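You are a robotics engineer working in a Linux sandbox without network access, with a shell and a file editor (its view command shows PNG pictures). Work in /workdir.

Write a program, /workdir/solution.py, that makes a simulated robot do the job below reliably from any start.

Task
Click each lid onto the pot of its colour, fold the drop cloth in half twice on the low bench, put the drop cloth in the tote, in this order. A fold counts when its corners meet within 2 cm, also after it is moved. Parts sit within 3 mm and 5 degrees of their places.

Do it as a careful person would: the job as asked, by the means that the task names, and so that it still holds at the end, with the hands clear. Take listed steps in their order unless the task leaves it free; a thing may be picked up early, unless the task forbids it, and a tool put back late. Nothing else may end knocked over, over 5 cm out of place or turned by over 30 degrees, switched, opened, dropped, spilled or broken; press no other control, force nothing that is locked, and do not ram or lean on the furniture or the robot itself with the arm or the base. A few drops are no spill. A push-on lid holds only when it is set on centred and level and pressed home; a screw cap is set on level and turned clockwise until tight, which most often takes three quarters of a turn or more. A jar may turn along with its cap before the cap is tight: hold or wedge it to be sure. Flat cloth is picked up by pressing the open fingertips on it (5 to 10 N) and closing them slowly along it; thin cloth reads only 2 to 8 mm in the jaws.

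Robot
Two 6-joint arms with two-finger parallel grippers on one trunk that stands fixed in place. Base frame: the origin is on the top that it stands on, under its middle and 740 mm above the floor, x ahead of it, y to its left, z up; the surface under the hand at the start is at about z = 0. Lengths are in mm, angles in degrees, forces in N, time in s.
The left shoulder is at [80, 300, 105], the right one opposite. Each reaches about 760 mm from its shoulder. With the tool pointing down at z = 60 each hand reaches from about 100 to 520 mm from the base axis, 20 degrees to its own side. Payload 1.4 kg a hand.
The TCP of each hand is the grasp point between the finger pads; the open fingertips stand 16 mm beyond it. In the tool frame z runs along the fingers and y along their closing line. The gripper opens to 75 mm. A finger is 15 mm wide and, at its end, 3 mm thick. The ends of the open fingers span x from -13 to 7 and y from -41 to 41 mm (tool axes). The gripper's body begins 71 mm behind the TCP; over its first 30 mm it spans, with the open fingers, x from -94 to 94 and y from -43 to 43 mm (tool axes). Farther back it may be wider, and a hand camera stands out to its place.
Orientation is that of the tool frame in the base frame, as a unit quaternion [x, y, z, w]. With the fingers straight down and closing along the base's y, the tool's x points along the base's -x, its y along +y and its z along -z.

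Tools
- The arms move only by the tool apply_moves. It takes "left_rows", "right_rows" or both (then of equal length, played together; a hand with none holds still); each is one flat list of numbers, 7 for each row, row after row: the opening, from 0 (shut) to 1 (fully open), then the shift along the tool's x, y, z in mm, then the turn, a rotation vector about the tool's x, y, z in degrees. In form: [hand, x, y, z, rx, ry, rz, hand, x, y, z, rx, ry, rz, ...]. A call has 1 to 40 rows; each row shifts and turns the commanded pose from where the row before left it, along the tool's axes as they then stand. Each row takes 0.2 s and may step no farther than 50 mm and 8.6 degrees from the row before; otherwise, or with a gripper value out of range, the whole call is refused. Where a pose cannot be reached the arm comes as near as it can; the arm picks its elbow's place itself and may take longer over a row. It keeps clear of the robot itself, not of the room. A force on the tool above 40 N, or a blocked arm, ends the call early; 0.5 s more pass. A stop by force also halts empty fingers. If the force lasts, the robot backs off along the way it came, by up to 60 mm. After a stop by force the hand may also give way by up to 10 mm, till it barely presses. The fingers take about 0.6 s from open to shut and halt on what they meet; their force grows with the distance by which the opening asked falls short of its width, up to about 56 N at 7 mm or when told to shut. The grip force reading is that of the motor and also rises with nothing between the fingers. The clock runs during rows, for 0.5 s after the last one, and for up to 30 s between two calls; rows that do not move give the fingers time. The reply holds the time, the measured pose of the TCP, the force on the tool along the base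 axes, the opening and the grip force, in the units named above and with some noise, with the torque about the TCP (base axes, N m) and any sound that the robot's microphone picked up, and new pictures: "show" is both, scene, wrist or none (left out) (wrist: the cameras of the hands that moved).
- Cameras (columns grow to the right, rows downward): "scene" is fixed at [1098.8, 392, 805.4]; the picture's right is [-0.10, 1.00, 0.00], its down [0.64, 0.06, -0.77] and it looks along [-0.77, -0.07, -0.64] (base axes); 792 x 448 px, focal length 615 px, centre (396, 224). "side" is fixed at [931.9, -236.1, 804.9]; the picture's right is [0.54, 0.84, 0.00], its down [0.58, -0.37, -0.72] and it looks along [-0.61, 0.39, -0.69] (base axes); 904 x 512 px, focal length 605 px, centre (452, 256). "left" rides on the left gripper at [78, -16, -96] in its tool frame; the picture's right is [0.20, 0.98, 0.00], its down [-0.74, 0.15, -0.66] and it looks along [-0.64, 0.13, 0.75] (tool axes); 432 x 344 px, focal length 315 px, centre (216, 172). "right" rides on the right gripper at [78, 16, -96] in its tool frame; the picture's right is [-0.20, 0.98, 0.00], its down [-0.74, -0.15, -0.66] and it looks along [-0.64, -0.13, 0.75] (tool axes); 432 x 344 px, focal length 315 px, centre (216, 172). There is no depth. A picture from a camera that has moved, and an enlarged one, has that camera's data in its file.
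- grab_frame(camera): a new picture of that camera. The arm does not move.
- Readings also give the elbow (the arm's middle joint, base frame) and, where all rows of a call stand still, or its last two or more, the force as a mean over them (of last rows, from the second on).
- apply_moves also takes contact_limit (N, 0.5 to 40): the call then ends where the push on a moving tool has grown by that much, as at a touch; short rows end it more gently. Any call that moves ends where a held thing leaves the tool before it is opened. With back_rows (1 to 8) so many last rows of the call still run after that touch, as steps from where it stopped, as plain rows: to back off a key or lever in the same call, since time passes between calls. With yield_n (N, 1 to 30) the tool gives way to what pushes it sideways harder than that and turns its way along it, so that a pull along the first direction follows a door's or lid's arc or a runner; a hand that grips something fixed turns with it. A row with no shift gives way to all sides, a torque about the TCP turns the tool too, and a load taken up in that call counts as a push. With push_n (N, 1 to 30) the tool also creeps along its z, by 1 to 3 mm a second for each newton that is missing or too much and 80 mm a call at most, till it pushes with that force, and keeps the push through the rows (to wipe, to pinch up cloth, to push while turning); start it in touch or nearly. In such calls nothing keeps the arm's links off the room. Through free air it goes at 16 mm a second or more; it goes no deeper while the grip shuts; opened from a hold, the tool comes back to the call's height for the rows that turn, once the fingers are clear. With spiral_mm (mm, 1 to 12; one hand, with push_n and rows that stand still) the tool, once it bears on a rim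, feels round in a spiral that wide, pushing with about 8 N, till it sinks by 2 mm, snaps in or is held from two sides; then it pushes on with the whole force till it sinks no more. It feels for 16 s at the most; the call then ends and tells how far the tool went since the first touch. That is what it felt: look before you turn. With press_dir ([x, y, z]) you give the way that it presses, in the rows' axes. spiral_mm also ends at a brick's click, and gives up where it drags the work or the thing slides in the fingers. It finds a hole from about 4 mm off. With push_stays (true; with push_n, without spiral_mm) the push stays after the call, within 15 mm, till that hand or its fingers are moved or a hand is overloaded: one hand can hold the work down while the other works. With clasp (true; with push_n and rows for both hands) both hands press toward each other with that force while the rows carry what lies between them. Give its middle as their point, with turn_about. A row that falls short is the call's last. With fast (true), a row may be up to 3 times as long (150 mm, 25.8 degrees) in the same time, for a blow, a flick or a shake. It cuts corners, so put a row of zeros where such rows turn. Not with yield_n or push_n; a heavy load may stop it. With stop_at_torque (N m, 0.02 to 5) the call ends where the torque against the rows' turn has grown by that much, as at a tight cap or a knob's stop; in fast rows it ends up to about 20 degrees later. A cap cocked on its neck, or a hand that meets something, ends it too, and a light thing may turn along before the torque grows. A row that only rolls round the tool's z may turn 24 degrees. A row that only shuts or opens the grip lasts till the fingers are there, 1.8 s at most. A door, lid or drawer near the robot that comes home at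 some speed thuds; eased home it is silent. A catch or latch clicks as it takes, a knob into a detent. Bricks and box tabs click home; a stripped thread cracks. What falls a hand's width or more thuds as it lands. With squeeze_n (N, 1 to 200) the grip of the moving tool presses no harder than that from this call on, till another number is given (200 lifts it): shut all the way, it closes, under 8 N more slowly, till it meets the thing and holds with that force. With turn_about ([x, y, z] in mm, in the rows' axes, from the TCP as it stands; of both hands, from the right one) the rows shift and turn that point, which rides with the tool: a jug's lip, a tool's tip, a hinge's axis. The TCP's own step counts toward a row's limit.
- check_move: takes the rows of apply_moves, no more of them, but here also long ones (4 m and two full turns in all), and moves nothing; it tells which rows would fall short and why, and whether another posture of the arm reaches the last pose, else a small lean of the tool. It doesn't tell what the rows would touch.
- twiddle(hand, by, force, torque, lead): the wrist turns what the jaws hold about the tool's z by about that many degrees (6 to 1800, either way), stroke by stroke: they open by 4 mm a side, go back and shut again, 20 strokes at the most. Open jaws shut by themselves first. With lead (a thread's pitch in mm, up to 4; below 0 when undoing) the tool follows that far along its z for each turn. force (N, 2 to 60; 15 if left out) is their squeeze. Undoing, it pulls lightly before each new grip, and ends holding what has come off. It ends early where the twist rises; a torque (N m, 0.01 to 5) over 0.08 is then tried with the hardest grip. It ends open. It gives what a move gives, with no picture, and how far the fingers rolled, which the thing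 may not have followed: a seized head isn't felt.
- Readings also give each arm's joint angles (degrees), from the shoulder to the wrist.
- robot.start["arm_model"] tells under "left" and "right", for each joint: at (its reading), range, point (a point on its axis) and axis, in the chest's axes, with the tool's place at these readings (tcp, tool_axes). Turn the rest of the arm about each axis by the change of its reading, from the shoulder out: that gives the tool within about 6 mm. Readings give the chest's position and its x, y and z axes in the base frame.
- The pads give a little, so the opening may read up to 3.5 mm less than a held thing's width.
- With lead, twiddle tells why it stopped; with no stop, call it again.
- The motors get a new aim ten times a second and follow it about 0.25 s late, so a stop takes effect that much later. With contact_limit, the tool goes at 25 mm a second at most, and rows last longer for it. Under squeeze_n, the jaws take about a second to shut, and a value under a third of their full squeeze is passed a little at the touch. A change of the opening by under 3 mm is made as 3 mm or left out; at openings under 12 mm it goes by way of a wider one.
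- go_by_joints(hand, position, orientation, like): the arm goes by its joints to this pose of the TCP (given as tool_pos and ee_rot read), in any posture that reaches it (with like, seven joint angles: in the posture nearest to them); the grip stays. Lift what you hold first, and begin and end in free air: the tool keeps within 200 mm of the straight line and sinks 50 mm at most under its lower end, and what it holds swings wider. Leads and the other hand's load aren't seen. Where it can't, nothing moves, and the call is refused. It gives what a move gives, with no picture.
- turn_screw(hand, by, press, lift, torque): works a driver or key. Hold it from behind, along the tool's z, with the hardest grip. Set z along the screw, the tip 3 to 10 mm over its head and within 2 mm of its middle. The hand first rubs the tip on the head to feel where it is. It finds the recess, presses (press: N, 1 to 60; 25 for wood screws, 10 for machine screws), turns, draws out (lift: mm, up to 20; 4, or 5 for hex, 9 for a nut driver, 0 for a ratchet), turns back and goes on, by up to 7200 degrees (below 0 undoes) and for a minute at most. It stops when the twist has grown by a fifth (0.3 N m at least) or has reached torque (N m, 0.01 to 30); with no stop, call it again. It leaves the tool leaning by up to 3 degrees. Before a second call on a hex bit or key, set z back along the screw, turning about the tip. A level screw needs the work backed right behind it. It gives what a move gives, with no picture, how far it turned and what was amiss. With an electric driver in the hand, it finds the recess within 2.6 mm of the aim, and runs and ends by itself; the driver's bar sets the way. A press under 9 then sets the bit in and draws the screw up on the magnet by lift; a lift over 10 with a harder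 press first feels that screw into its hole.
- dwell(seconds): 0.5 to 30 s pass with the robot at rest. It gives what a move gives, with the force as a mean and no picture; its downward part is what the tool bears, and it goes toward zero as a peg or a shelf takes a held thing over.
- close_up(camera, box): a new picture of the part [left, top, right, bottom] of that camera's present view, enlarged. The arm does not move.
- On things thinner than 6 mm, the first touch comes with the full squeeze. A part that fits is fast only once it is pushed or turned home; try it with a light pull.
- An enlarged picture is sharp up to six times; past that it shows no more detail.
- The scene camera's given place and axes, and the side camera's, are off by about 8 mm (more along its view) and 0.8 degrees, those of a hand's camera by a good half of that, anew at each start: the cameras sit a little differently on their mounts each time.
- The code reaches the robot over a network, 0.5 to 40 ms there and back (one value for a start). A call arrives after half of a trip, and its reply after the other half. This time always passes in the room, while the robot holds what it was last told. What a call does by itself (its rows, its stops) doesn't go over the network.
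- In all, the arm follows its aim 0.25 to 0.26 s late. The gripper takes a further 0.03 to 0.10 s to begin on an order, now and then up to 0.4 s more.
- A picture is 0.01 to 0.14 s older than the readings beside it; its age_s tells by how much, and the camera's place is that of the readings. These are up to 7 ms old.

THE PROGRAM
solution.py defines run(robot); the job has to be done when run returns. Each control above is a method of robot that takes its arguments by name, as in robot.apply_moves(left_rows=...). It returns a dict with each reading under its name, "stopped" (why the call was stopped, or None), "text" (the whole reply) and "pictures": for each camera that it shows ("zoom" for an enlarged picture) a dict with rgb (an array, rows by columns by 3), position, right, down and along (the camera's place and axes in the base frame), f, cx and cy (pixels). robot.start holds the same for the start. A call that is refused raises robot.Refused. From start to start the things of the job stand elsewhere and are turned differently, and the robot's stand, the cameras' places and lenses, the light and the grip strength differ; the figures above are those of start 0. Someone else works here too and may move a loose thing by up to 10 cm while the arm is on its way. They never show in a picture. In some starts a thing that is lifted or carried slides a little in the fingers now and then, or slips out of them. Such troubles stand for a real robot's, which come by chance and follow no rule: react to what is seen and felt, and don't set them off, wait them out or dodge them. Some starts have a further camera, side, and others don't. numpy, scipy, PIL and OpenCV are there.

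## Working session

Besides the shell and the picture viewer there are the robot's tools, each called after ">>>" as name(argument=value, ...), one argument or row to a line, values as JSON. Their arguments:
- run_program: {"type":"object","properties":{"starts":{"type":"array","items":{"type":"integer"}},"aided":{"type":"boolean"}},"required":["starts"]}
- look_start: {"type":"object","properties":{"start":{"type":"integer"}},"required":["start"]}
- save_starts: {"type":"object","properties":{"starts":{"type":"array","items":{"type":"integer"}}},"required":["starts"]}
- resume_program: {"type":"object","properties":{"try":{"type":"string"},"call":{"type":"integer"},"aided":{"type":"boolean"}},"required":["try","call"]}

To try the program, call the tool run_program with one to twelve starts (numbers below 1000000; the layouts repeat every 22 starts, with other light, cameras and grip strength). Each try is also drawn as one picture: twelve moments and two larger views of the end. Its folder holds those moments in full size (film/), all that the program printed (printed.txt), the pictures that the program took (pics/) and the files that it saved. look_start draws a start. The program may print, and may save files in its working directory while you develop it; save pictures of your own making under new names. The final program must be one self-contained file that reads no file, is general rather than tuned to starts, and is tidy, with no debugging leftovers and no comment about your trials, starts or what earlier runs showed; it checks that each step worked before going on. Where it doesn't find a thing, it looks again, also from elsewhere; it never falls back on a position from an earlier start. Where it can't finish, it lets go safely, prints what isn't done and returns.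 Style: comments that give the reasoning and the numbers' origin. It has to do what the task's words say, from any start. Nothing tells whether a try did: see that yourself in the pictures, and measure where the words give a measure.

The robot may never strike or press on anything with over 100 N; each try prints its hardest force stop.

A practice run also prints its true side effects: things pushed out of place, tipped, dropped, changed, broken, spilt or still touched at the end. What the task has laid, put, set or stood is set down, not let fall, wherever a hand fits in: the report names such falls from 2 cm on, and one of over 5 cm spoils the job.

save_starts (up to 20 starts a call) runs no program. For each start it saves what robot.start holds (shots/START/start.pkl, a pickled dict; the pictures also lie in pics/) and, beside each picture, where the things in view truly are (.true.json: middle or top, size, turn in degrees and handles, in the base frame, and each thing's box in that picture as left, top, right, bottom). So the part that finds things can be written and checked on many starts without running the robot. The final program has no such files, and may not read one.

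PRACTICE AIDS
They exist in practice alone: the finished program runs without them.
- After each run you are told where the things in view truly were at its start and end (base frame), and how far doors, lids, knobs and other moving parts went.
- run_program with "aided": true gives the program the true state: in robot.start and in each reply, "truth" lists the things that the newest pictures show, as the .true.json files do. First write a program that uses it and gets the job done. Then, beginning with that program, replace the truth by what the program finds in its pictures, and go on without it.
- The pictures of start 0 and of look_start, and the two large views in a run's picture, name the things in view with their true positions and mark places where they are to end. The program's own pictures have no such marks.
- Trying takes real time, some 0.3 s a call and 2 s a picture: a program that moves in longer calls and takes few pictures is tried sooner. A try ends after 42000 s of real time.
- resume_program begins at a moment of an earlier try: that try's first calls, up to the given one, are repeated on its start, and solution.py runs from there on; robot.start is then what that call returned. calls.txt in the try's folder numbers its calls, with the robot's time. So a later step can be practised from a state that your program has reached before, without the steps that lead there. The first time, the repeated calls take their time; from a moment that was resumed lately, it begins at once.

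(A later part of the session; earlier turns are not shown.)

```bash
cd /workdir; cp -r src bak/src_116; cat > dev/es.sh <<'E'
# end-stage summary
for r in /workdir/runs/$1*; do echo "== $(basename $r)"; awk '/## [a-z]* t=/{tag=$3" "$4} /## L2 L3 L4/{ if (tag ~ /^(laid|squared|shoved|scooped|stowed|end) /) {s=$0; sub(/.*L2 L3 L4 /,"",s); sub(/ tip.*/,"",s); print $1,tag,s}} /TROUBLE|WOULD|RESULT|tote gap|rest spread/{sub(/ known.*/,"");print}' $r/notes.txt | sed 's/, /,/g; s/\.00//' | cut -c1-${2:-120}; done
E
sh dev/es.sh 116
```

```text
== 116_start44
83: end t=153 [[116,-231,0],[-88,-176,23],[15,-112,0]] MAX 258 top 95
107: end t=153 [[0,-259,50],[70,-191,294],[-29,-101,0]] MAX 357 top 322
119: end t=153 [[-71,-352,-185],[-7,-411,5],[-56,-65,-168]] MAX 411 top 590
171: TROUBLE the cloth was not carried through: stopped in row 18 (left hand): the held thing left the tool; the command
229: TROUBLE no corner of the cloth lies flat 
639: TROUBLE the cloth lies out of the right hand's reach 
677: end t=1150 [[-20,28,-2],[319,41,-2],[310,48,18]] MAX 339 top 31
701: end t=1150 [[-148,-176,-28],[-110,-88,-37],[28,-55,316]] MAX 405 top 365
716: end t=1150 [[-230,246,230],[-45,155,25],[-14,-206,234]] MAX 501 top 572
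1042: TROUBLE the cloth's tail is not to be had 
== 116_start46
82: end t=152 [[-18,-216,34],[-115,-187,5],[2,-110,-1]] MAX 220 top 73
105: end t=152 [[84,-320,197],[-14,-322,176],[74,-1,-1]] MAX 385 top 222
118: end t=152 [[346,67,-234],[459,38,-22],[17,11,-75]] MAX 461 top 563
500: TROUBLE a corner of the cloth is not to be had 
529: end t=889 [[-1,-2,-10],[319,68,-12],[313,65,-3]] MAX 327 top 19
556: end t=889 [[-1,-3,-10],[256,-17,-197],[245,-21,-167]] MAX 323 top 198
563: end t=889 [[-10,-5,-4],[20,-262,15],[8,-267,-42]] MAX 270 top 595
587: end t=889 [[2,-58,8],[-16,-162,202],[2,-183,128]] MAX 259 top 241
596: end t=889 [[5,-16,21],[20,-238,49],[15,-245,-21]] MAX 246 top 595
620: end t=889 [[-31,3,1],[-50,-106,-149],[-67,-52,-149]] MAX 189 top 219
633: end t=889 [[-21,-9,23],[-72,-210,-144],[-16,-224,-135]] MAX 267 top 573
665: end t=889 [[-30,7,-4],[-22,-280,-8],[12,-282,-7]] MAX 292 top 201
678: end t=889 [[249,188,-324],[483,133,-178],[251,113,-142]] MAX 532 top 558
700: TROUBLE no corner of the cloth lies flat 
1044: laid t=1814 [[7,4,1],[-23,0,-1],[6,2,5]] MAX 31 top 28
1059: rest spread inf
1079: squared t=1868 [[8,4,5],[21,-31,7],[22,20,-2]] MAX 52 top 28
1112: squared t=1916 [[7,4,3],[-2,-37,2],[25,34,-2]] MAX 76 top 31
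1112: WOULD the cloth's corners do not meet
1129: shoved t=1941 [[7,4,3],[-2,-37,1],[25,34,-2]] MAX 76 top 26
1146: scooped t=1967 [[8,1,4],[-16,-34,1],[38,23,-2]] MAX 78 top 29
1165: stowed t=1988 [[12,0,3],[2,-44,5],[23,28,-2]] MAX 76 top 37
1169: tote gap 35.36 spread 36.34
1187: WOULD the cloth's corners do not meet
1192: end t=2033 [[12,0,3],[2,-44,5],[23,28,-2]] MAX 76 top 37
1194: RESULT ["the cloth's corners are not seen to meet"]
== 116_start47
89: end t=162 [[37,-189,29],[-141,-165,15],[-34,-102,-2]] MAX 218 top 80
110: end t=162 [[25,-204,30],[100,-219,297],[16,-3,9]] MAX 382 top 311
118: end t=162 [[0,-392,-9],[104,-376,220],[42,-37,224]] MAX 448 top 592
144: end t=162 [[-101,-285,1],[0,-260,-3],[-62,43,190]] MAX 380 top 230
153: end t=162 [[314,93,134],[290,74,70],[9,-103,203]] MAX 369 top 590
177: end t=162 [[-66,-267,103],[-42,-271,62],[-36,18,-18]] MAX 311 top 223
193: end t=162 [[262,176,154],[250,174,89],[15,-201,215]] MAX 461 top 586
587: laid t=978 [[4,-5,-4],[-8,-8,4],[6,0,1]] MAX 17 top 18
602: rest spread 16.79
621: squared t=1031 [[5,-4,-4],[-4,-3,10],[-8,-14,0]] MAX 17 top 18
636: rest spread 23.88
655: squared t=1084 [[4,-4,-5],[-6,2,6],[-13,-11,-1]] MAX 19 top 16
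670: rest spread 27.89
690: squared t=1142 [[3,-4,-5],[-5,-9,7],[-9,-12,0]] MAX 15 top 21
690: WOULD the cloth's corners do not meet
706: shoved t=1167 [[4,-4,-5],[-6,-7,7],[-9,-12,0]] MAX 16 top 21
722: scooped t=1188 [[4,-3,-4],[-5,-7,9],[-9,-11,1]] MAX 16 top 23
741: stowed t=1208 [[-2,1,-7],[-5,-5,8],[-12,-14,-3]] MAX 18 top 39
745: tote gap 7.44 spread 7.44
750: end t=1219 [[-2,1,-7],[-5,-5,8],[-12,-14,-3]] MAX 18 top 39
752: RESULT []
810: end t=1219 [[-5,-66,-20],[1,-196,27],[12,-103,15]] MAX 198 top 143
821: end t=1219 [[91,-314,-219],[-4,-234,-64],[69,-247,-127]] MAX 394 top 565
845: end t=1219 [[15,136,-364],[215,221,-370],[0,-84,-327]] MAX 482 top 371
857: end t=1219 [[382,-256,-161],[420,-329,40],[271,-24,-185]] MAX 535 top 604
882: TROUBLE no corner of the cloth lies flat 
1206: TROUBLE the cloth's lower edge does not lie flat 
1299: TROUBLE no corner of the cloth lies flat 
== 116_start49
83: end t=158 [[137,-127,21],[9,-209,0],[55,-114,-5]] MAX 209 top 93
104: end t=158 [[0,-64,-254],[-69,110,-280],[-18,8,-241]] MAX 309 top 354
123: end t=158 [[266,-57,-182],[459,-116,18],[184,21,-212]] MAX 473 top 591
528: laid t=882 [[-7,11,-8],[-3,11,-8],[-6,8,-9]] MAX 16 top 39
543: rest spread 17.09
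565: squared t=939 [[8,0,-10],[0,7,-12],[-1,6,-13]] MAX 14 top 37
582: shoved t=962 [[8,-1,-10],[1,8,-12],[-1,6,-13]] MAX 14 top 32
600: scooped t=994 [[8,-1,-10],[1,7,-12],[-1,6,-13]] MAX 14 top 32
619: stowed t=1012 [[10,-15,-4],[-3,0,-4],[-4,2,-6]] MAX 22 top 37
623: tote gap 7.55 spread 7.55
628: end t=1022 [[10,-15,-4],[-3,0,-4],[-4,2,-6]] MAX 22 top 37
630: RESULT []
685: end t=1022 [[-39,29,-9],[-111,-107,-30],[-134,-91,-39]] MAX 166 top 113
692: end t=1022 [[19,-16,-7],[-13,-157,87],[28,36,-169]] MAX 323 top 581
716: end t=1022 [[-125,-142,40],[-73,-245,349],[0,-198,-14]] MAX 432 top 371
724: end t=1022 [[208,-263,-296],[356,-249,-3],[0,-139,-256]] MAX 450 top 574
799: TROUBLE no corner of the cloth lies flat 
995: TROUBLE no corner of the cloth lies flat 
1214: TROUBLE no corner of the cloth lies flat 
== 116_start50
87: end t=156 [[70,-201,59],[-128,-203,17],[-27,-125,0]] MAX 241 top 83
109: end t=156 [[-6,-286,40],[-1,-312,278],[68,-109,-14]] MAX 418 top 332
123: end t=156 [[-306,-291,-203],[-444,-320,-42],[-179,-87,-242]] MAX 549 top 581
489: TROUBLE a corner of the cloth is not in sight 
684: TROUBLE no corner of the cloth lies flat 
745: TROUBLE no corner of the cloth lies flat 
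1007: TROUBLE no clear way for the left arm 
== 116_start51
85: end t=149 [[176,-126,-3],[0,-261,34],[37,-119,-3]] MAX 263 top 74
105: end t=149 [[92,-56,-185],[75,-245,-170],[20,-42,-153]] MAX 308 top 248
121: end t=149 [[225,-13,-88],[375,-183,-6],[0,-47,-124]] MAX 417 top 607
149: TROUBLE no corner of the cloth lies flat 
571: TROUBLE the cloth's lower edge does not lie flat 
1156: laid t=1969 [[-18,-2,4],[-15,2,-3],[-20,8,-3]] MAX 22 top 26
1169: rest spread 22.01
1190: squared t=2018 [[-17,-8,4],[-14,2,-1],[-18,8,-1]] MAX 20 top 25
1203: rest spread 27.41
1224: squared t=2067 [[-18,-7,5],[-14,1,0],[-19,8,0]] MAX 20 top 25
1224: WOULD the cloth's corners do not meet
1240: shoved t=2093 [[-17,-6,5],[-14,1,0],[-18,7,0]] MAX 20 top 25
1256: scooped t=2114 [[-10,-16,5],[-11,-8,0],[-19,-6,0]] MAX 20 top 25
1274: stowed t=2133 [[-19,-7,0],[-19,0,-2],[-26,-3,-1]] MAX 26 top 42
1278: tote gap 15.08 spread 18.74
1283: end t=2144 [[-19,-7,0],[-19,0,-2],[-26,-3,-1]] MAX 26 top 42
1285: RESULT []
== 116_start52
83: end t=152 [[49,-174,0],[-81,-191,15],[-23,-121,0]] MAX 208 top 84
105: end t=152 [[160,-170,32],[91,-249,348],[-20,-168,-9]] MAX 438 top 360
118: end t=152 [[-392,130,-257],[-537,38,-19],[-196,119,-244]] MAX 538 top 549
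359: TROUBLE a corner of the cloth is not in sight 
764: laid t=1302 [[8,5,3],[-12,0,5],[6,-5,7]] MAX 20 top 25
777: rest spread 22.44
798: squared t=1352 [[8,5,3],[-12,0,5],[-3,-6,10]] MAX 20 top 24
813: rest spread 18.12
834: squared t=1408 [[5,8,4],[-6,4,7],[5,6,10]] MAX 13 top 26
850: shoved t=1429 [[4,7,4],[-6,4,9],[4,6,12]] MAX 14 top 26
868: scooped t=1461 [[9,3,4],[-2,7,9],[7,2,12]] MAX 14 top 26
887: stowed t=1479 [[1,1,4],[-13,-1,9],[1,-2,12]] MAX 16 top 34
891: tote gap 12.59 spread 12.59
896: end t=1490 [[1,1,4],[-13,-1,9],[1,-2,12]] MAX 16 top 34
898: RESULT []
952: end t=1490 [[-163,46,-4],[-60,78,-3],[18,-146,31]] MAX 267 top 154
965: end t=1490 [[-99,156,-42],[-265,76,242],[-26,-83,169]] MAX 367 top 578
991: end t=1490 [[0,-264,18],[87,-247,350],[41,-33,3]] MAX 437 top 351
1003: end t=1490 [[316,-165,-235],[521,-132,20],[100,-9,-156]] MAX 538 top 570
1051: TROUBLE no corner of the cloth lies flat 
1142: TROUBLE no corner of the cloth lies flat 
1266: TROUBLE no corner of the cloth lies flat 
== 116_start55
87: end t=147 [[56,-201,16],[-110,-185,13],[-14,-113,0]] MAX 215 top 77
109: end t=147 [[111,-164,68],[125,-229,292],[81,-53,2]] MAX 391 top 331
119: end t=147 [[16,-290,-213],[45,-401,-36],[58,-10,-156]] MAX 409 top 593
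212: TROUBLE no corner of the cloth lies flat 
714: laid t=1185 [[-11,-16,15],[-15,-3,0],[-13,-4,1]] MAX 25 top 25
727: rest spread 29.51
747: squared t=1233 [[-13,-6,16],[-14,-3,0],[-13,-4,1]] MAX 21 top 23
760: rest spread 36.82
780: squared t=1280 [[-15,-6,16],[-13,-2,0],[-12,-5,1]] MAX 23 top 23
780: WOULD the cloth's corners do not meet
796: shoved t=1307 [[-16,-7,16],[-14,-2,0],[-12,-5,1]] MAX 24 top 25
813: scooped t=1330 [[-7,-16,17],[-9,-11,0],[-6,-12,1]] MAX 25 top 29
831: stowed t=1348 [[-8,-19,11],[-16,1,-4],[-16,0,-2]] MAX 27 top 44
839: tote gap 59.96 spread 59.96
853: rest spread 39.65
875: squared t=1411 [[-46,-16,0],[-17,-6,0],[-15,-5,1]] MAX 49 top 55
875: WOULD the cloth's corners do not meet
880: end t=1414 [[-46,-16,0],[-17,-6,0],[-15,-5,1]] MAX 49 top 55
882: RESULT ["the cloth's corners are not seen to meet"]
939: end t=1414 [[-16,-120,48],[-92,-53,2],[-103,52,0]] MAX 198 top 179
950: end t=1414 [[3,-170,22],[161,-263,-90],[23,8,136]] MAX 379 top 573
973: end t=1414 [[-147,-268,-128],[-45,-182,-132],[15,-43,114]] MAX 368 top 330
985: end t=1414 [[110,374,126],[-53,291,-124],[-13,-19,130]] MAX 412 top 588
1275: laid t=2114 [[-2,1,7],[25,4,5],[0,-18,7]] MAX 33 top 32
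1290: rest spread 36.72
1311: squared t=2166 [[-1,1,5],[24,5,2],[8,-8,9]] MAX 26 top 31
1325: rest spread 44.46
1346: squared t=2217 [[-1,1,5],[24,6,3],[3,-9,13]] MAX 28 top 30
1346: WOULD the cloth's corners do not meet
1362: shoved t=2243 [[-2,2,5],[24,7,4],[2,-7,14]] MAX 28 top 25
1380: scooped t=2267 [[-1,0,5],[24,7,5],[3,-7,13]] MAX 27 top 24
1406: stowed t=2290 [[-6,-5,11],[29,7,4],[8,-9,18]] MAX 38 top 102
== 116_start57
89: end t=169 [[179,-123,0],[-10,-223,22],[41,-125,0]] MAX 225 top 82
115: end t=169 [[-151,-25,-258],[-212,-3,-274],[5,-2,-223]] MAX 346 top 353
132: end t=169 [[-88,-267,-183],[-17,-449,-14],[-89,-86,-167]] MAX 449 top 614
419: laid t=709 [[-3,4,0],[10,14,9],[2,-11,16]] MAX 27 top 25
434: rest spread 24.90
456: squared t=766 [[-2,6,0],[11,14,6],[2,2,18]] MAX 19 top 22
471: rest spread 37.97
491: squared t=821 [[-3,5,1],[8,12,1],[2,0,21]] MAX 24 top 22
491: WOULD the cloth's corners do not meet
507: shoved t=846 [[-4,5,1],[7,12,1],[1,-1,22]] MAX 26 top 23
526: scooped t=875 [[-6,1,1],[-2,12,1],[2,-1,23]] MAX 26 top 24
545: stowed t=895 [[-4,4,1],[16,5,4],[5,0,22]] MAX 23 top 43
552: tote gap inf spread inf
552: WOULD the cloth's corners do not meet
557: end t=908 [[-4,4,1],[16,5,4],[5,0,22]] MAX 23 top 43
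559: RESULT ["the cloth's corners are not seen to meet"]
597: end t=908 [[3,-182,-21],[-121,-50,-21],[-23,7,156]] MAX 260 top 305
608: end t=908 [[-357,-11,207],[-267,-35,-6],[-89,-127,141]] MAX 413 top 580
634: end t=908 [[35,-274,185],[70,-250,0],[-30,131,0]] MAX 449 top 218
645: TROUBLE the cloth was not carried through: stopped in row 4 (left hand): the held thing left the tool; the commande
715: TROUBLE no corner of the cloth lies flat 
803: TROUBLE no corner of the cloth lies flat 
951: TROUBLE the cloth was not carried through: stopped in row 10 (right hand): the arm was blocked (hand on something o
1017: TROUBLE no corner of the cloth lies flat 
1147: TROUBLE the cloth was not carried through: out of reach 
1159: TROUBLE the cloth was not carried through: out of reach 
== 116_start59
85: end t=152 [[56,-187,8],[-106,-156,0],[-6,-107,0]] MAX 196 top 78
108: end t=152 [[7,-223,47],[88,-252,251],[65,-69,-14]] MAX 366 top 316
122: end t=152 [[320,11,-131],[500,-27,-29],[149,73,-196]] MAX 502 top 576
417: laid t=701 [[-27,-5,5],[-20,-2,-2],[-30,5,-2]] MAX 31 top 33
432: rest spread 36.88
451: squared t=754 [[-12,-5,8],[-20,-3,-2],[-30,4,-2]] MAX 30 top 28
466: rest spread 41.87
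485: squared t=808 [[-15,-7,11],[-20,-3,-1],[-29,3,-1]] MAX 29 top 24
485: WOULD the cloth's corners do not meet
501: shoved t=830 [[-15,-7,10],[-20,-3,-2],[-29,4,-2]] MAX 29 top 32
517: scooped t=852 [[-15,-8,10],[-20,-3,-2],[-29,3,-2]] MAX 29 top 27
536: stowed t=870 [[-22,-7,11],[-18,-10,-2],[-32,-8,-2]] MAX 33 top 54
540: tote gap 20.91 spread 20.91
561: rest spread inf
583: squared t=950 [[-7,-5,12],[-17,-11,0],[-31,-9,0]] MAX 32 top 50
620: squared t=1010 [[-13,-8,14],[-16,-13,0],[-29,-11,0]] MAX 31 top 46
620: WOULD the cloth's corners do not meet
625: end t=1015 [[-13,-8,14],[-16,-13,0],[-29,-11,0]] MAX 31 top 46
627: RESULT ["the cloth's corners are not seen to meet"]
676: end t=1015 [[-39,-4,-4],[-47,104,16],[-33,-31,-4]] MAX 138 top 121
685: end t=1015 [[8,-3,9],[-48,-126,74],[74,-35,-2]] MAX 170 top 568
721: end t=1015 [[61,-292,53],[33,-254,335],[-30,-202,-1]] MAX 421 top 375
734: end t=1015 [[204,-254,-215],[398,-377,-5],[0,-224,-152]] MAX 548 top 575
786: TROUBLE no corner of the cloth lies flat 
1278: laid t=2169 [[-7,7,0],[5,18,1],[-4,7,9]] MAX 19 top 21
1291: rest spread 42.77
1312: squared t=2227 [[-7,7,1],[7,19,1],[-13,15,9]] MAX 22 top 20
1325: rest spread 33.72
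1344: squared t=2276 [[-7,7,0],[4,19,0],[-15,9,5]] MAX 22 top 20
1344: WOULD the cloth's corners do not meet
1360: shoved t=2299 [[-8,8,1],[2,18,2],[-21,5,6]] MAX 26 top 25
== 116_start62
87: end t=146 [[-21,-212,64],[-117,-180,24],[6,-108,0]] MAX 222 top 65
110: end t=146 [[130,-244,37],[92,-247,277],[122,-66,-20]] MAX 383 top 324
122: end t=146 [[309,-170,-232],[406,-215,-45],[103,-22,-194]] MAX 462 top 591
391: TROUBLE the cloth's lower edge does not lie flat 
520: TROUBLE no corner of the cloth lies flat 
803: TROUBLE the cloth's lower edge does not lie flat 
1258: TROUBLE no corner of the cloth lies flat 
1311: TROUBLE no corner of the cloth lies flat 
== 116_start63
90: end t=169 [[90,-167,18],[-10,-195,-17],[35,-107,-17]] MAX 196 top 69
119: end t=169 [[-48,-113,-166],[32,-205,-166],[-88,-65,-166]] MAX 265 top 216
127: end t=169 [[1,-246,-101],[39,-325,-17],[-40,-127,-257]] MAX 328 top 606
171: end t=169 [[-50,-280,68],[-46,-356,185],[-16,-110,-1]] MAX 404 top 231
186: end t=169 [[14,-413,-81],[42,-468,7],[-19,-214,-215]] MAX 469 top 609
622: WOULD the cloth's corners do not meet
700: laid t=1154 [[-1,-6,-6],[-203,-89,-6],[-4,12,-2]] MAX 223 top 31
713: rest spread 34.41
734: squared t=1203 [[-1,-7,-6],[-203,-91,-6],[-8,9,-6]] MAX 222 top 31
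747: rest spread 36.37
768: squared t=1254 [[0,-5,-6],[-200,-86,-6],[-16,-1,-2]] MAX 218 top 31
768: WOULD the cloth's corners do not meet
785: shoved t=1282 [[0,-5,-6],[-189,-170,-6],[-15,0,-2]] MAX 254 top 38
797: shoved t=1301 [[0,-6,-5],[-186,-175,-5],[-14,0,0]] MAX 255 top 46
809: shoved t=1319 [[-2,-5,-10],[-183,-172,-9],[-11,-43,6]] MAX 252 top 37
825: scooped t=1341 [[-1,-5,-9],[-189,-181,-9],[-11,-44,7]] MAX 262 top 38
844: stowed t=1364 [[-3,-1,-8],[-184,-172,4],[-6,4,-2]] MAX 252 top 43
848: tote gap 10.27 spread 10.27
853: end t=1375 [[-3,-1,-8],[-184,-172,4],[-6,4,-2]] MAX 252 top 43
855: RESULT []
896: end t=1375 [[35,-60,0],[15,-168,45],[-18,-105,43]] MAX 174 top 148
904: end t=1375 [[-16,-135,-118],[-69,-219,23],[3,-145,71]] MAX 231 top 569
926: end t=1375 [[-19,-48,-141],[0,-246,-143],[1,-195,-130]] MAX 285 top 310
936: end t=1375 [[54,-244,-60],[-21,-432,109],[86,-227,-127]] MAX 446 top 580
```

```bash
cd /workdir/dev; cat > ly2.py <<'E'
import re,glob,sys,numpy as np
for f in sorted(glob.glob('/workdir/runs/'+sys.argv[1]+'*/notes.txt')):
    L=open(f).read().split('\n');name=f.split('/')[-2][9:]
    order=None;out=[]
    for i,l in enumerate(L):
        m=re.search(r'## (\w+) t=(\d+) (\[\[.*?\]\])',l)
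        if m:
            c=np.array(eval(m[3]));tag=m[1]
            if tag=='patted': pat=c;ip=i;order=None
            if tag=='dragged':
                up=np.argsort(c[:,2]);low=sorted(up[:2],key=lambda k:pat[k,2]);hi=sorted(up[2:],key=lambda k:-pat[k,2]);order=low+hi
                print('==',name,m[2],'order',np.array(order))
                for l2 in L[ip:i]:
                    h=re.search(r'# (shut) (\w+) tip \[(.*?)\] o ([\d.]+) (\{.+\})',l2)
                    if h: d=eval(h[5]);s=1 if h[2]=='left' else -1;print('  ',l2.split(':')[0],'nip',(np.array(h[3].split(),float)*[1,s,1]).round().astype(int),h[4],*['L%d(%d,%d,%d)'%(j+1,d[k][0],s*d[k][1],d[k][2]) for j,k in enumerate(order) if k in d])
            if tag in('end','trouble'): order=None
            if tag=='stowed': print('   -- tote')
        h=re.search(r'# (placed|let|measured|shut|under)(.*) (\w+) tip \[(.*?)\] o ([\d.]+) (\{.+\})',l)
        if h and order and re.search(sys.argv[2],h[1]):
            d=eval(h[6]);tip=(np.array(h[4].split(),float)*[1,s,1]).round().astype(int)
            t=re.search(r'\[(.*)\]',h[2]);t=(np.array(t[1].split(),float)*[1,s,1]).round().astype(int)[:2] if t else None
            print('  ',l.split(':')[0],h[1][:5],*((tip,h[5]) if h[1] in('placed','shut') else (t,)),*['L%d(%d,%d,%d)'%(j+1,d[k][0],s*d[k][1],d[k][2]) for j,k in enumerate(order) if k in d])
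E
python3 ly2.py 116 "placed|let|measured" | awk '/==/{n=0} {n++} n<=7' | grep -v "^ *[0-9]* XX" | awk '/==/{k=0} /measu/{k++} k<1 || (k==1 && /measu/)' | cut -c1-130
```

```text
== 46 1748 order [0 3 2 1]
   971 nip [27 -2  0] 2.00 L3(29,0,15) L4(29,-5,9)
   1026 place [23 -1  8] 2.00 L1(4,15,0) L2(5,7,3) L3(26,-2,23) L4(28,4,15)
   1030 let None L1(4,15,4) L2(5,7,5) L3(-4,28,22) L4(15,11,7)
   1042 measu [36 39] L1(27,-7,1) L2(30,-15,2) L3(10,9,0) L4(30,-13,6)
== 47 905 order [3 0 1 2]
   477 nip [24  0 -1] 2.90 L3(27,11,19) L4(6,-2,0)
   499 nip [28  3 -2] 1.80 L3(29,6,23) L4(29,3,0)
   521 nip [24  3 -2] 2.20 L3(26,0,23) L4(27,4,5)
   569 place [27 -1 10] 2.20 L1(-2,8,0) L2(-1,1,4) L3(28,9,35) L4(28,5,16)
   573 let None L1(-2,8,0) L2(-2,2,4) L3(-6,7,5) L4(12,1,12)
   585 measu [18 -4] L1(9,4,0) L2(9,-2,4) L3(5,2,5) L4(21,-2,8)
== 49 820 order [1 2 3 0]
   412 nip [27 -1  2] 2.00 L3(26,-6,25) L4(6,7,1)
   435 nip [27 -2  2] 1.60 L3(26,2,17) L4(27,2,0)
   458 nip [24  0  2] 2.20 L3(23,5,18) L4(24,0,7)
   510 place [25  2 10] 2.20 L1(-3,0,0) L2(-3,-4,4) L3(25,-3,29) L4(26,3,16)
   514 let None L1(-3,0,0) L2(-3,-4,1) L3(-6,-2,1) L4(11,3,17)
   526 measu [18  2] L1(11,1,0) L2(10,-4,1) L3(7,-1,1) L4(21,2,9)
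== 51 1894 order [1 2 0 3]
   1090 nip [24  4  2] 2.20 L3(28,-1,16) L4(28,0,9)
   1138 place [26  0 10] 2.00 L1(12,-9,0) L2(11,-1,0) L3(31,8,26) L4(31,8,18)
   1142 let None L1(13,-9,0) L2(11,-1,0) L3(0,10,12) L4(17,3,11)
   1154 measu [21 -9] L1(26,-17,0) L2(26,-9,0) L3(16,2,3) L4(31,-9,7)
== 52 1239 order [0 3 2 1]
   696 nip [25  2  1] 2.90 L3(23,-1,14) L4(23,-3,10)
   746 place [26  0 12] 2.90 L1(7,-3,0) L2(11,-10,5) L3(26,1,26) L4(26,5,22)
   750 let None L1(6,-3,0) L2(10,-11,3) L3(0,2,16) L4(16,2,14)
   762 measu [20 -7] L1(17,-9,0) L2(19,-18,3) L3(8,-1,5) L4(24,-9,7)
== 55 1112 order [2 1 0 3]
   644 nip [25  1  1] 2.50 L3(27,1,20) L4(27,0,1)
   696 place [26  0  9] 2.50 L1(-1,-9,0) L2(1,-7,2) L3(29,3,30) L4(31,2,10)
   700 let None L1(0,-9,0) L2(0,-7,1) L3(-13,2,3) L4(22,2,15)
   712 measu [19  2] L1(19,-8,0) L2(19,-6,1) L3(7,1,0) L4(26,4,15)
== 55 2043 order [0 3 2 1]
   1208 nip [28  1  2] 2.20 L3(29,-2,23) L4(29,-1,14)
   1257 place [29  1 10] 2.20 L1(4,-1,0) L2(11,-4,11) L3(34,4,33) L4(34,4,23)
   1261 let None L1(4,-1,0) L2(8,-3,10) L3(-11,15,13) L4(19,10,8)
   1273 measu [34  0] L1(27,-12,0) L2(28,-14,7) L3(6,1,5) L4(39,1,7)
== 57 639 order [0 3 2 1]
   347 nip [28  1  0] 3.20 L3(31,7,26) L4(31,-5,1)
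   401 place [29  3  9] 3.20 L1(7,7,0) L2(8,0,0) L3(30,5,38) L4(33,15,11)
   405 let None L1(7,6,0) L2(6,0,0) L3(-7,2,14) L4(29,16,18)
   417 measu [16  8] L1(17,6,0) L2(16,1,0) L3(1,3,9) L4(23,15,16)
== 59 633 order [2 1 0 3]
   345 nip [31  4  2] 2.20 L3(29,1,15) L4(31,1,3)
   399 place [26 -5  8] 2.00 L1(5,4,0) L2(10,-9,1) L3(28,-5,24) L4(28,-2,11)
   403 let None L1(5,2,0) L2(9,-10,0) L3(-11,11,4) L4(14,0,7)
   415 measu [ 27 -15] L1(23,-13,0) L2(26,-25,0) L3(6,-1,2) L4(31,-15,7)
== 59 2093 order [0 3 2 1]
   1208 nip [31  0  2] 2.30 L3(30,-5,22) L4(30,0,12)
   1260 place [30 -5 11] 2.20 L1(8,4,0) L2(10,-8,4) L3(31,-1,33) L4(31,-2,22)
   1264 let None L1(8,4,0) L2(9,-5,3) L3(-8,-4,5) L4(31,-16,35)
   1276 measu [18  2] L1(23,10,0) L2(22,0,0) L3(6,3,1) L4(20,3,9)
== 63 1088 order [3 0 1 2]
   633 nip [26  0  0] 2.40 L3(25,-4,18) L4(26,2,2)
   682 place [ 30 -17   9] 1.80 L1(9,-2,0) L2(5,-6,5) L3(32,-6,25)
   686 let None L1(9,0,0) L2(4,-3,6) L3(-1,-14,4)
   698 measu [2 0] L1(14,19,0) L2(9,16,6) L3(3,5,4)
```

```bash
cd /workdir/dev; for r in ../runs/116*; do grep -E "rest spread|# under" $r/notes.txt | sed 's/\.  */ /g; s/  */ /g; s/, /,/g; s/tip.* o / o /' | paste - - | sed "s/^/${r: -2} /; s/rest spread//; s/\t[0-9]*: # under//" | cut -c1-190; done; python3 ks2.py " under.* H" 6 116_start47 116_start49 116_start51 116_start52 116_start55 116_start57 116_start59
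```

```text
46 1059:  inf known [[19,3],[19,3],[8,2],[11,-24]] None right  o 2.20 {0: [12,-9,2],1: [36,6,45],3: [14,-1,9]}
46 1092: # under None right  o 1.70 {0: [0,-8,3],1: [20,13,18],2: [51,-30,14],3: [4,1,10]}	
47 602:  16.79 known [[20,-1],[19,-8],[4,-1],[2,1],[2,0]] [ 3.9 -1.1 0 ] left  o 3.20 {0: [9,-5,9],3: [7,1,0]}
47 636:  23.88 known [[27,-1],[26,-8],[3,-1],[1,1],[2,0]] [ 2.8 -0.7 0 ] left  o 2.10 {0: [7,-4,10],3: [7,1,0]}
47 670:  27.89 known [[31,5],[30,-2],[4,-1],[2,0],[2,0]] [ 3.9 -1.1 0 ] left  o 2.90 {0: [6,-3,8],3: [7,1,0]}
49 543:  17.09 known [[19,-2],[15,3],[2,0],[7,6],[6,-5]] [2.5 0.4 0 ] right  o 3.20 {1: [5,3,0],2: [5,4,10]}
51 1169:  22.01 known [[20,1],[18,-3],[4,9],[5,8],[12,-12]] [3.9 8.8 0 ] left  o 1.70 {0: [12,8,1],1: [17,-11,0],2: [18,-3,0]}
51 1203:  27.41 known [[30,3],[28,-1],[3,6],[4,5],[12,-13]] [2.8 6.4 0 ] left  o 1.70 {0: [10,7,1],1: [17,-12,0],2: [19,-5,0]}
52 777:  22.44 known [[23,10],[21,11],[2,1],[1,1],[1,1]] [2.1 0.7 0 ] right  o 1.60 {0: [17,14,0],2: [6,8,8],3: [20,22,4]}
52 813:  18.12 known [[17,-7],[15,-6],[3,0],[9,8],[12,-10]] [2.8 0 0 ] right  o 2.90 {0: [7,-4,0],3: [7,4,12]}
55 727:  29.51 known [[29,-3],[31,1],[2,3],[5,1],[6,-3]] [1.8 3.2 0 ] left  o 1.80 {0: [6,2,0],1: [17,-6,1],2: [16,-8,0]}
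55 760:  36.82 known [[37,-4],[39,0],[2,3],[7,5],[6,-3]] [2.1 2.8 0 ] left  o 1.80 {0: [5,2,0],1: [17,-4,1],2: [16,-7,0]}
55 853:  39.65 known [[12,13],[16,21],[24,-18]] [11.7 13.1 0 ] left  o 2.20 {0: [5,21,4],1: [12,9,5],2: [11,7,4]}
55 1290:  36.72 known [[37,-5],[32,-11],[1,4],[6,6],[8,-6]] [1.4 3.5 0 ] left  o 1.80 {0: [24,-10,0],2: [3,3,1],3: [26,-12,6]}
55 1325:  44.46 known [[45,-5],[40,-12],[2,3],[6,5],[4,-2]] [1.8 3.2 0 ] left  o 1.80 {0: [24,-10,0],2: [3,2,1],3: [25,-12,5]}
57 434:  24.90 known [[28,8],[17,0],[5,-2],[5,6],[5,4]] [ 4.6 -1.8 0 ] left  o 2.00 {0: [13,3,0],2: [-3,0,8],3: [12,-3,1]}
57 471:  37.97 known [[36,8],[26,-1],[0,-2],[8,6],[7,5]] [-0.4 -2.5 0 ] left  o 2.00 {0: [14,2,0],2: [0,-4,4],3: [13,-4,1]}
59 432:  36.88 known [[33,-16],[27,-15],[1,3],[6,6],[6,4]] [1.4 2.8 0 ] left  o 2.50 {0: [7,-1,6],1: [25,-26,0],2: [23,-14,0]}
59 466:  41.87 known [[40,-16],[34,-15],[2,2],[3,2],[3,1]] [2.1 2.1 0 ] left  o 2.50 {0: [6,1,2],1: [23,-24,0],2: [21,-13,0]}
59 561:  inf known [[6,9],[9,-5]] None left  o 2.50 {0: [0,7,6],1: [14,-22,4],2: [14,-7,4]}
59 599: # under None left  o 1.80 {0: [-6,-6,7],1: [14,-30,4],2: [12,-17,4]}	1291:  42.77 known [[29,6],[30,-3],[48,-14],[10,5],[6,-7]]
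59 1291: # under [ 48.1 -14.1 0 ] left  o 1.80 {0: [24,6,0],2: [8,-6,1],3: [27,-3,1]}	1325:  33.72 known [[35,8],[35,-1],[35,-21],[6,-5],[6,-6]]
59 1325: # under [ 35.4 -21.2 0 ] left  o 1.80 {0: [24,9,0],2: [8,-3,0],3: [25,-1,1]}	
63 713:  34.41 known [[12,-1],[27,-27],[4,-1],[2,2],[2,0]] [ 4.2 -0.7 0 ] left  o 1.80 {0: [7,-2,9],3: [12,1,0]}
63 747:  36.37 known [[17,-1],[32,-27],[6,-1],[4,2],[4,1]] [ 5.7 -1.4 0 ] left  o 1.80 {0: [9,-3,10],3: [12,0,0]}
0Traceback (most recent call last):
  File "/workdir/dev/ks2.py", line 16, in <module>
    print(len(ims));sheet(ims,cols,'/workdir/view/a.png')
                    ~~~~~^^^^^^^^^^^^^^^^^^^^^^^^^^^^^^^^
  File "/workdir/dev/cam.py", line 27, in sheet
    H=max(i.shape[0] for i in ims);W=max(i.shape[1] for i in ims)
ValueError: max() iterable argument is empty
```

View /workdir/view/a.png

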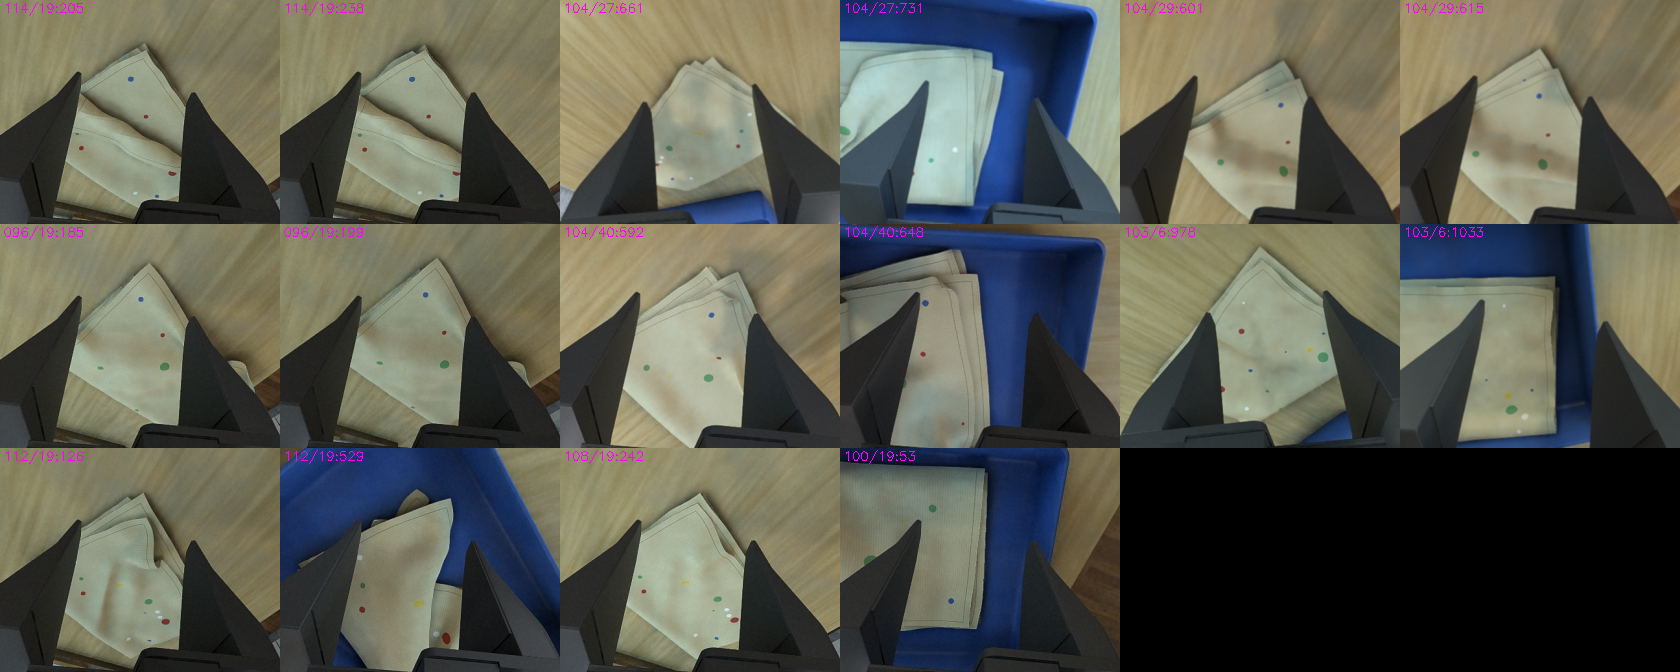

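```bash
cd /workdir/dev; python3 ly2.py 116 "measured" | grep -B1 -A1 -e "-- tote" | grep -v "^--$" | cut -c1-100 | paste - - - | sed 's/  */ /g'; for r in ../runs/116*; do grep -B3 "## laid" $r/notes.txt | grep "gap" | sed "s/^/${r: -2} /; s/, /,/g"; done; python3 - <<'E'
from kept import *
ims=[];W=340
for r in [47,49,51,52,55,57,59,63]:
    n=[int(l.split(':')[0]) for l in open('/workdir/runs/116_start%d/notes.txt'%r) if 'tote gap' in l][0]
    S=shots('116_start%d'%r)
    s=[s for s in S if s.hand and s.call<=n][-1];ims.append(label(cv2.resize(s.rgb,(W,int(W*.8)),interpolation=cv2.INTER_AREA),s.name))
    s=[s for s in S if s.tag=='rim' and s.call>=n][0];ims.append(label(cv2.resize(s.rgb[:,116:676],(W,int(W*.8)),interpolation=cv2.INTER_AREA),s.name))
sheet(ims,4,'/workdir/view/a.png')
E
```

```text
 1110 measu [0 1] L1(18,46,2) L2(20,38,5) L4(10,5,0)	 -- tote	 1169 measu [ 16 -18] L1(17,14,6) L2(26,5,9) L3(50,44,11) L4(14,-22,4)
 688 measu [14 0] L1(8,8,0) L2(7,3,5) L3(22,4,5) L4(16,5,12)	 -- tote	 745 measu [11 0] L1(-3,2,4) L2(-3,4,11) L3(15,4,8) L4(4,4,19)
 563 measu [16 1] L1(10,0,0) L2(10,-2,1) L3(21,-2,3) L4(15,3,13)	 -- tote	 623 measu [ 8 -4] L1(4,-1,5) L2(7,0,7) L3(26,1,7) L4(9,-3,11)
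 1222 measu [9 5] L1(16,-4,0) L2(18,5,0) L3(9,15,0) L4(26,6,5)	 -- tote	 1278 measu [12 -5] L1(2,-17,5) L2(-2,-10,4) L3(-4,9,6) L4(5,-9,6)
 832 measu [11 -4] L1(15,3,0) L2(13,-6,4) L3(9,5,7) L4(14,-5,10)	 -- tote	 891 measu [12 -8] L1(12,-5,4) L2(13,-6,8) L3(4,5,13) L4(14,-4,16)
 778 measu [17 -2] L1(19,-4,0) L2(20,-2,1) L3(9,4,0) L4(23,-3,16)	 -- tote	 839 measu [52 35] L1(7,-18,4) L2(8,-17,6) L3(-3,-6,8) L4(16,2,19)
 1344 measu [25 -4] L1(27,-11,0) L2(27,-12,5) L3(5,1,3) L4(31,-2,13)	 -- tote	== 57 639 order [0 3 2 1]
 489 measu [6 0] L1(14,5,0) L2(13,-1,1) L3(0,2,1) L4(13,7,21)	 -- tote	== 59 633 order [2 1 0 3]
 483 measu [18 -6] L1(24,-11,0) L2(26,-22,0) L3(8,1,1) L4(23,-4,12)	 -- tote	 540 measu [ 17 -16] L1(21,-13,4) L2(24,-27,4) L3(5,-1,6) L4(20,-18,17)
 766 measu [ 3 -5] L1(12,16,0) L2(8,12,6) L3(20,1,4)	 -- tote	 848 measu [ 5 -4] L1(2,5,4) L2(-1,6,12) L3(0,-1,10)
46 1042: gap right 56.87 spread 56.87 known [[-10,56],[-10,56],[0,0],[-34,37],[-34,36]]
47 585: gap left 16.70 spread 16.70 known [[-3,4],[-4,-3],[0,0],[-16,6],[-16,5]]
49 526: gap right 15.83 spread 15.83 known [[2,-1],[-3,3],[0,0],[-16,2],[-16,1]]
51 1154: gap left 17.53 spread 21.40 known [[-3,7],[-4,2],[0,0],[-15,9],[-6,-10]]
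52 762: gap right 18.79 spread 18.79 known [[-7,-3],[-9,-2],[0,0],[-16,-7],[-17,-9]]
55 712: gap left 17.60 spread 17.60 known [[4,-3],[5,1],[0,0],[-17,-1],[-17,-3]]
55 1273: gap left 33.55 spread 33.55 known [[-4,-7],[-10,-13],[0,0],[-34,0],[-33,-1]]
57 417: gap left 21.46 spread 21.46 known [[6,2],[-4,-6],[0,0],[-19,-7],[-19,-9]]
59 415: gap left 27.68 spread 27.68 known [[-2,3],[-8,3],[0,0],[-25,13],[-24,12]]
59 1276: gap left 16.40 spread 16.40 known [[7,7],[5,-2],[0,0],[-16,2],[-16,1]]
63 698: gap left 18.62 spread 18.62 known [[5,17],[15,-10],[0,0],[-1,3],[2,-4]]
```

View /workdir/view/a.png

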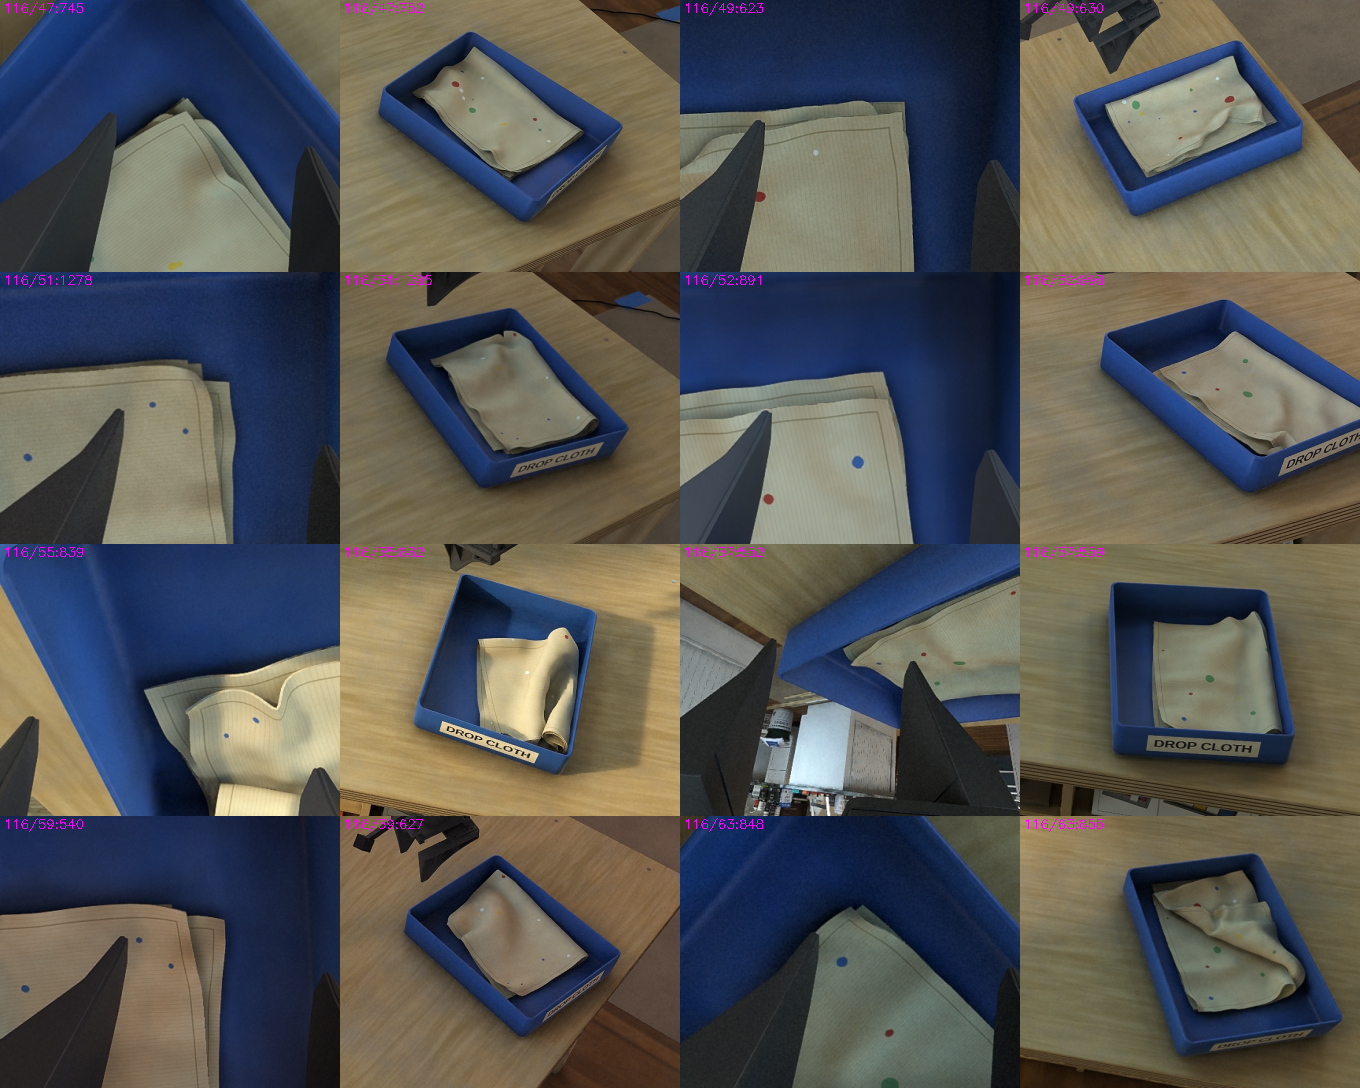

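```bash
cd /workdir/dev; cat > ly3.py <<'E'
import re,glob,sys,numpy as np
R=[]
for f in sorted(glob.glob('/workdir/runs/'+sys.argv[1]+'*/notes.txt')):
    L=open(f).read().split('\n');name=f.split('/')[-2][9:];P={};M={};again=0
    fam='left' if int(name)%22 not in(1,2,5,6,8,10,14,20) else 'right';s=1 if fam=='left' else -1
    for l in L:
        if '## nipped' in l: again=0
        h=re.search(r'# (placed|measured)(.*) (\w+) tip \[(.*?)\] o ([\d.]+) (\{.*\})',l)
        if h: (P if h[1]=='placed' else M)[h[3]]=(np.array(h[4].split(),float),{k:np.array(v) for k,v in eval(h[6]).items()})
        g=re.search(r'gap (left|right) ([\d.inf]+)',l)
        if g: M[g[1]]+=(float(g[2]),)
        if '## patted' in l:
            o='%s:%s %s'%(name,l.split(':')[0],'again' if again else 'first')
            for a in sorted(M,key=lambda a:a!=fam):
                tip,d=P[a];m=M[a][1]
                if len(d)<2 or len(m)<2: o+='  ---';continue
                lo,hi=sorted(d,key=lambda k:d[k][2]);S=np.array([1,s,1])
                o+='  | %s low%s held%s bite %d land %s seen %.0f'%('near' if a==fam else 'far',(d[lo]*S)[:2].tolist(),((d[hi]-d[lo])*S)[:2].tolist(),d[hi][2]-tip[2],((m[hi]-m[lo])*S).tolist(),M[a][2])
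                R.append([again>0,a==fam,*((m[hi]-m[lo])*S)])
            print(o.replace(', ',','));again+=1
R=np.array(R)
for g in(0,1):
  for n in(1,0):
    X=R[(R[:,0]==g)&(R[:,1]==n)][:,2:];print('again',g,'near',n,len(X),np.median(X,0),X.std(0).round(1))
E
python3 ly3.py 116
```

```text
44:471 first  | near low[9,0] held[17,1] bite 12 land [1,-5,6] seen 8  | far low[1,-18] held[21,12] bite 8 land [4,13,3] seen 17
44:542 again  | near low[9,5] held[22,10] bite 13 land [1,4,11] seen 7  | far low[14,-24] held[16,20] bite 3 land [-2,23,4] seen 58
44:639 again  | near low[8,14] held[18,1] bite 13 land [1,4,11] seen 7  | far low[-9,3] held[28,-17] bite -10 land [31,-15,2] seen 49
46:409 first  | near low[18,5] held[3,2] bite 11 land [-5,-7,3] seen 7  | far low[-7,-10] held[21,5] bite 24 land [3,8,15] seen 6
46:959 first  | near low[6,3] held[17,0] bite 6 land [1,-1,6] seen 2  | far low[16,-6] held[-22,3] bite 5 land [1,-2,-1] seen 12
47:394 first  | near low[3,-16] held[19,18] bite 12 land [-2,-9,13] seen 23  | far low[0,-10] held[19,4] bite 15 land [5,8,15] seen 8
47:463 again  | near low[8,-4] held[18,8] bite 15 land [0,-7,6] seen 7  | far low[1,-10] held[20,-3] bite 17 land [-1,1,12] seen 3
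47:1127 first  | near low[2,0] held[19,-9] bite 6 land [-2,-16,0] seen 10  | far low[0,1] held[19,-1] bite 7 land [-2,-2,1] seen 14
49:398 first  | near low[-2,-5] held[22,-3] bite 13 land [1,-5,11] seen 7  | far low[-5,-4] held[22,-2] bite 25 land [0,0,12] seen 6
50:333 first  | near low[6,1] held[15,2] bite 9 land [-3,0,3] seen 3  | far low[7,-3] held[6,-5] bite 20 land [-5,10,5] seen 14
50:425 again  | near low[4,-1] held[21,-2] bite -2 land [15,2,2] seen 6  | far low[-4,-6] held[19,-1] bite 17 land [-7,6,4] seen 8
50:984 first  | near low[1,0] held[22,-1] bite 21 land [8,-14,18] seen 13  | far low[-4,-3] held[20,-3] bite 14 land [-4,-1,7] seen 7
51:410 first  | near low[10,-6] held[19,11] bite 17 land [-6,-10,7] seen 19  | far low[-1,-9] held[23,-1] bite 12 land [3,2,8] seen 7
51:472 again  | near low[11,0] held[20,-2] bite 8 land [4,-9,7] seen 15  | far low[-1,-9] held[24,12] bite 9 land [8,11,8] seen 11
51:537 again  | near low[7,-4] held[24,12] bite 14 land [2,-7,10] seen 20  | far low[-1,-2] held[27,3] bite 10 land [11,6,7] seen 16
51:981 first  | near low[6,-13] held[22,14] bite 2 land [8,7,2] seen 17  | far low[-4,-20] held[25,20] bite 18 land [-2,17,14] seen 25
51:1078 again  | near low[12,3] held[18,-8] bite 0 land [6,-10,0] seen 11  | far low[19,-11] held[-14,11] bite 4 land [-3,8,-7] seen 12
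52:318 first  | near low[2,2] held[20,-4] bite 9 land [-1,-3,4] seen 4  | far low[5,-11] held[18,15] bite 15 land [-1,9,8] seen 10
52:682 first  | near low[2,3] held[19,-5] bite 8 land [2,-7,11] seen 5  | far low[1,3] held[24,-9] bite 10 land [6,-7,1] seen 9
55:458 first  | near low[5,-1] held[20,-1] bite 3 land [11,-7,2] seen 16  | far low[-2,-4] held[23,5] bite 9 land [8,-5,16] seen 8
55:567 again  | near low[7,0] held[21,-10] bite 1 land [6,-13,0] seen 14  | far low[6,-7] held[19,-5] bite 18 land [-3,4,15] seen 14
55:632 again  | near low[9,0] held[19,3] bite 1 land [2,5,1] seen 5  | far low[5,-10] held[20,6] bite 9 land [5,8,9] seen 10
55:1195 first  | near low[1,-6] held[26,4] bite 13 land [7,0,10] seen 8  | far low[2,-7] held[21,6] bite 5 land [3,5,5] seen 6
57:334 first  | near low[1,-3] held[23,2] bite 4 land [0,-3,0] seen 13  | far low[3,-8] held[21,11] bite 9 land [4,10,3] seen 13
59:331 first  | near low[4,-4] held[17,2] bite 3 land [12,-5,2] seen 13  | far low[1,-5] held[21,-4] bite 9 land [1,-6,5] seen 9
59:1197 first  | near low[2,3] held[19,-3] bite 12 land [2,-10,8] seen 9  | far low[-5,1] held[26,2] bite 12 land [1,1,3] seen 12
62:321 first  | near low[6,-6] held[23,0] bite 1 land [3,-2,2] seen 12  | far low[-5,-8] held[28,4] bite -5 land [2,1,12] seen 40
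62:767 first  | near low[20,5] held[8,-1] bite 19 land [-24,-9,3] seen 18  | far low[3,-12] held[17,8] bite -3 land [11,5,2] seen 15Traceback (most recent call last):
  File "/workdir/dev/ly3.py", line 11, in <module>
    if g: M[g[1]]+=(float(g[2]),)
          ~^^^^^^
KeyError: 'left'
```

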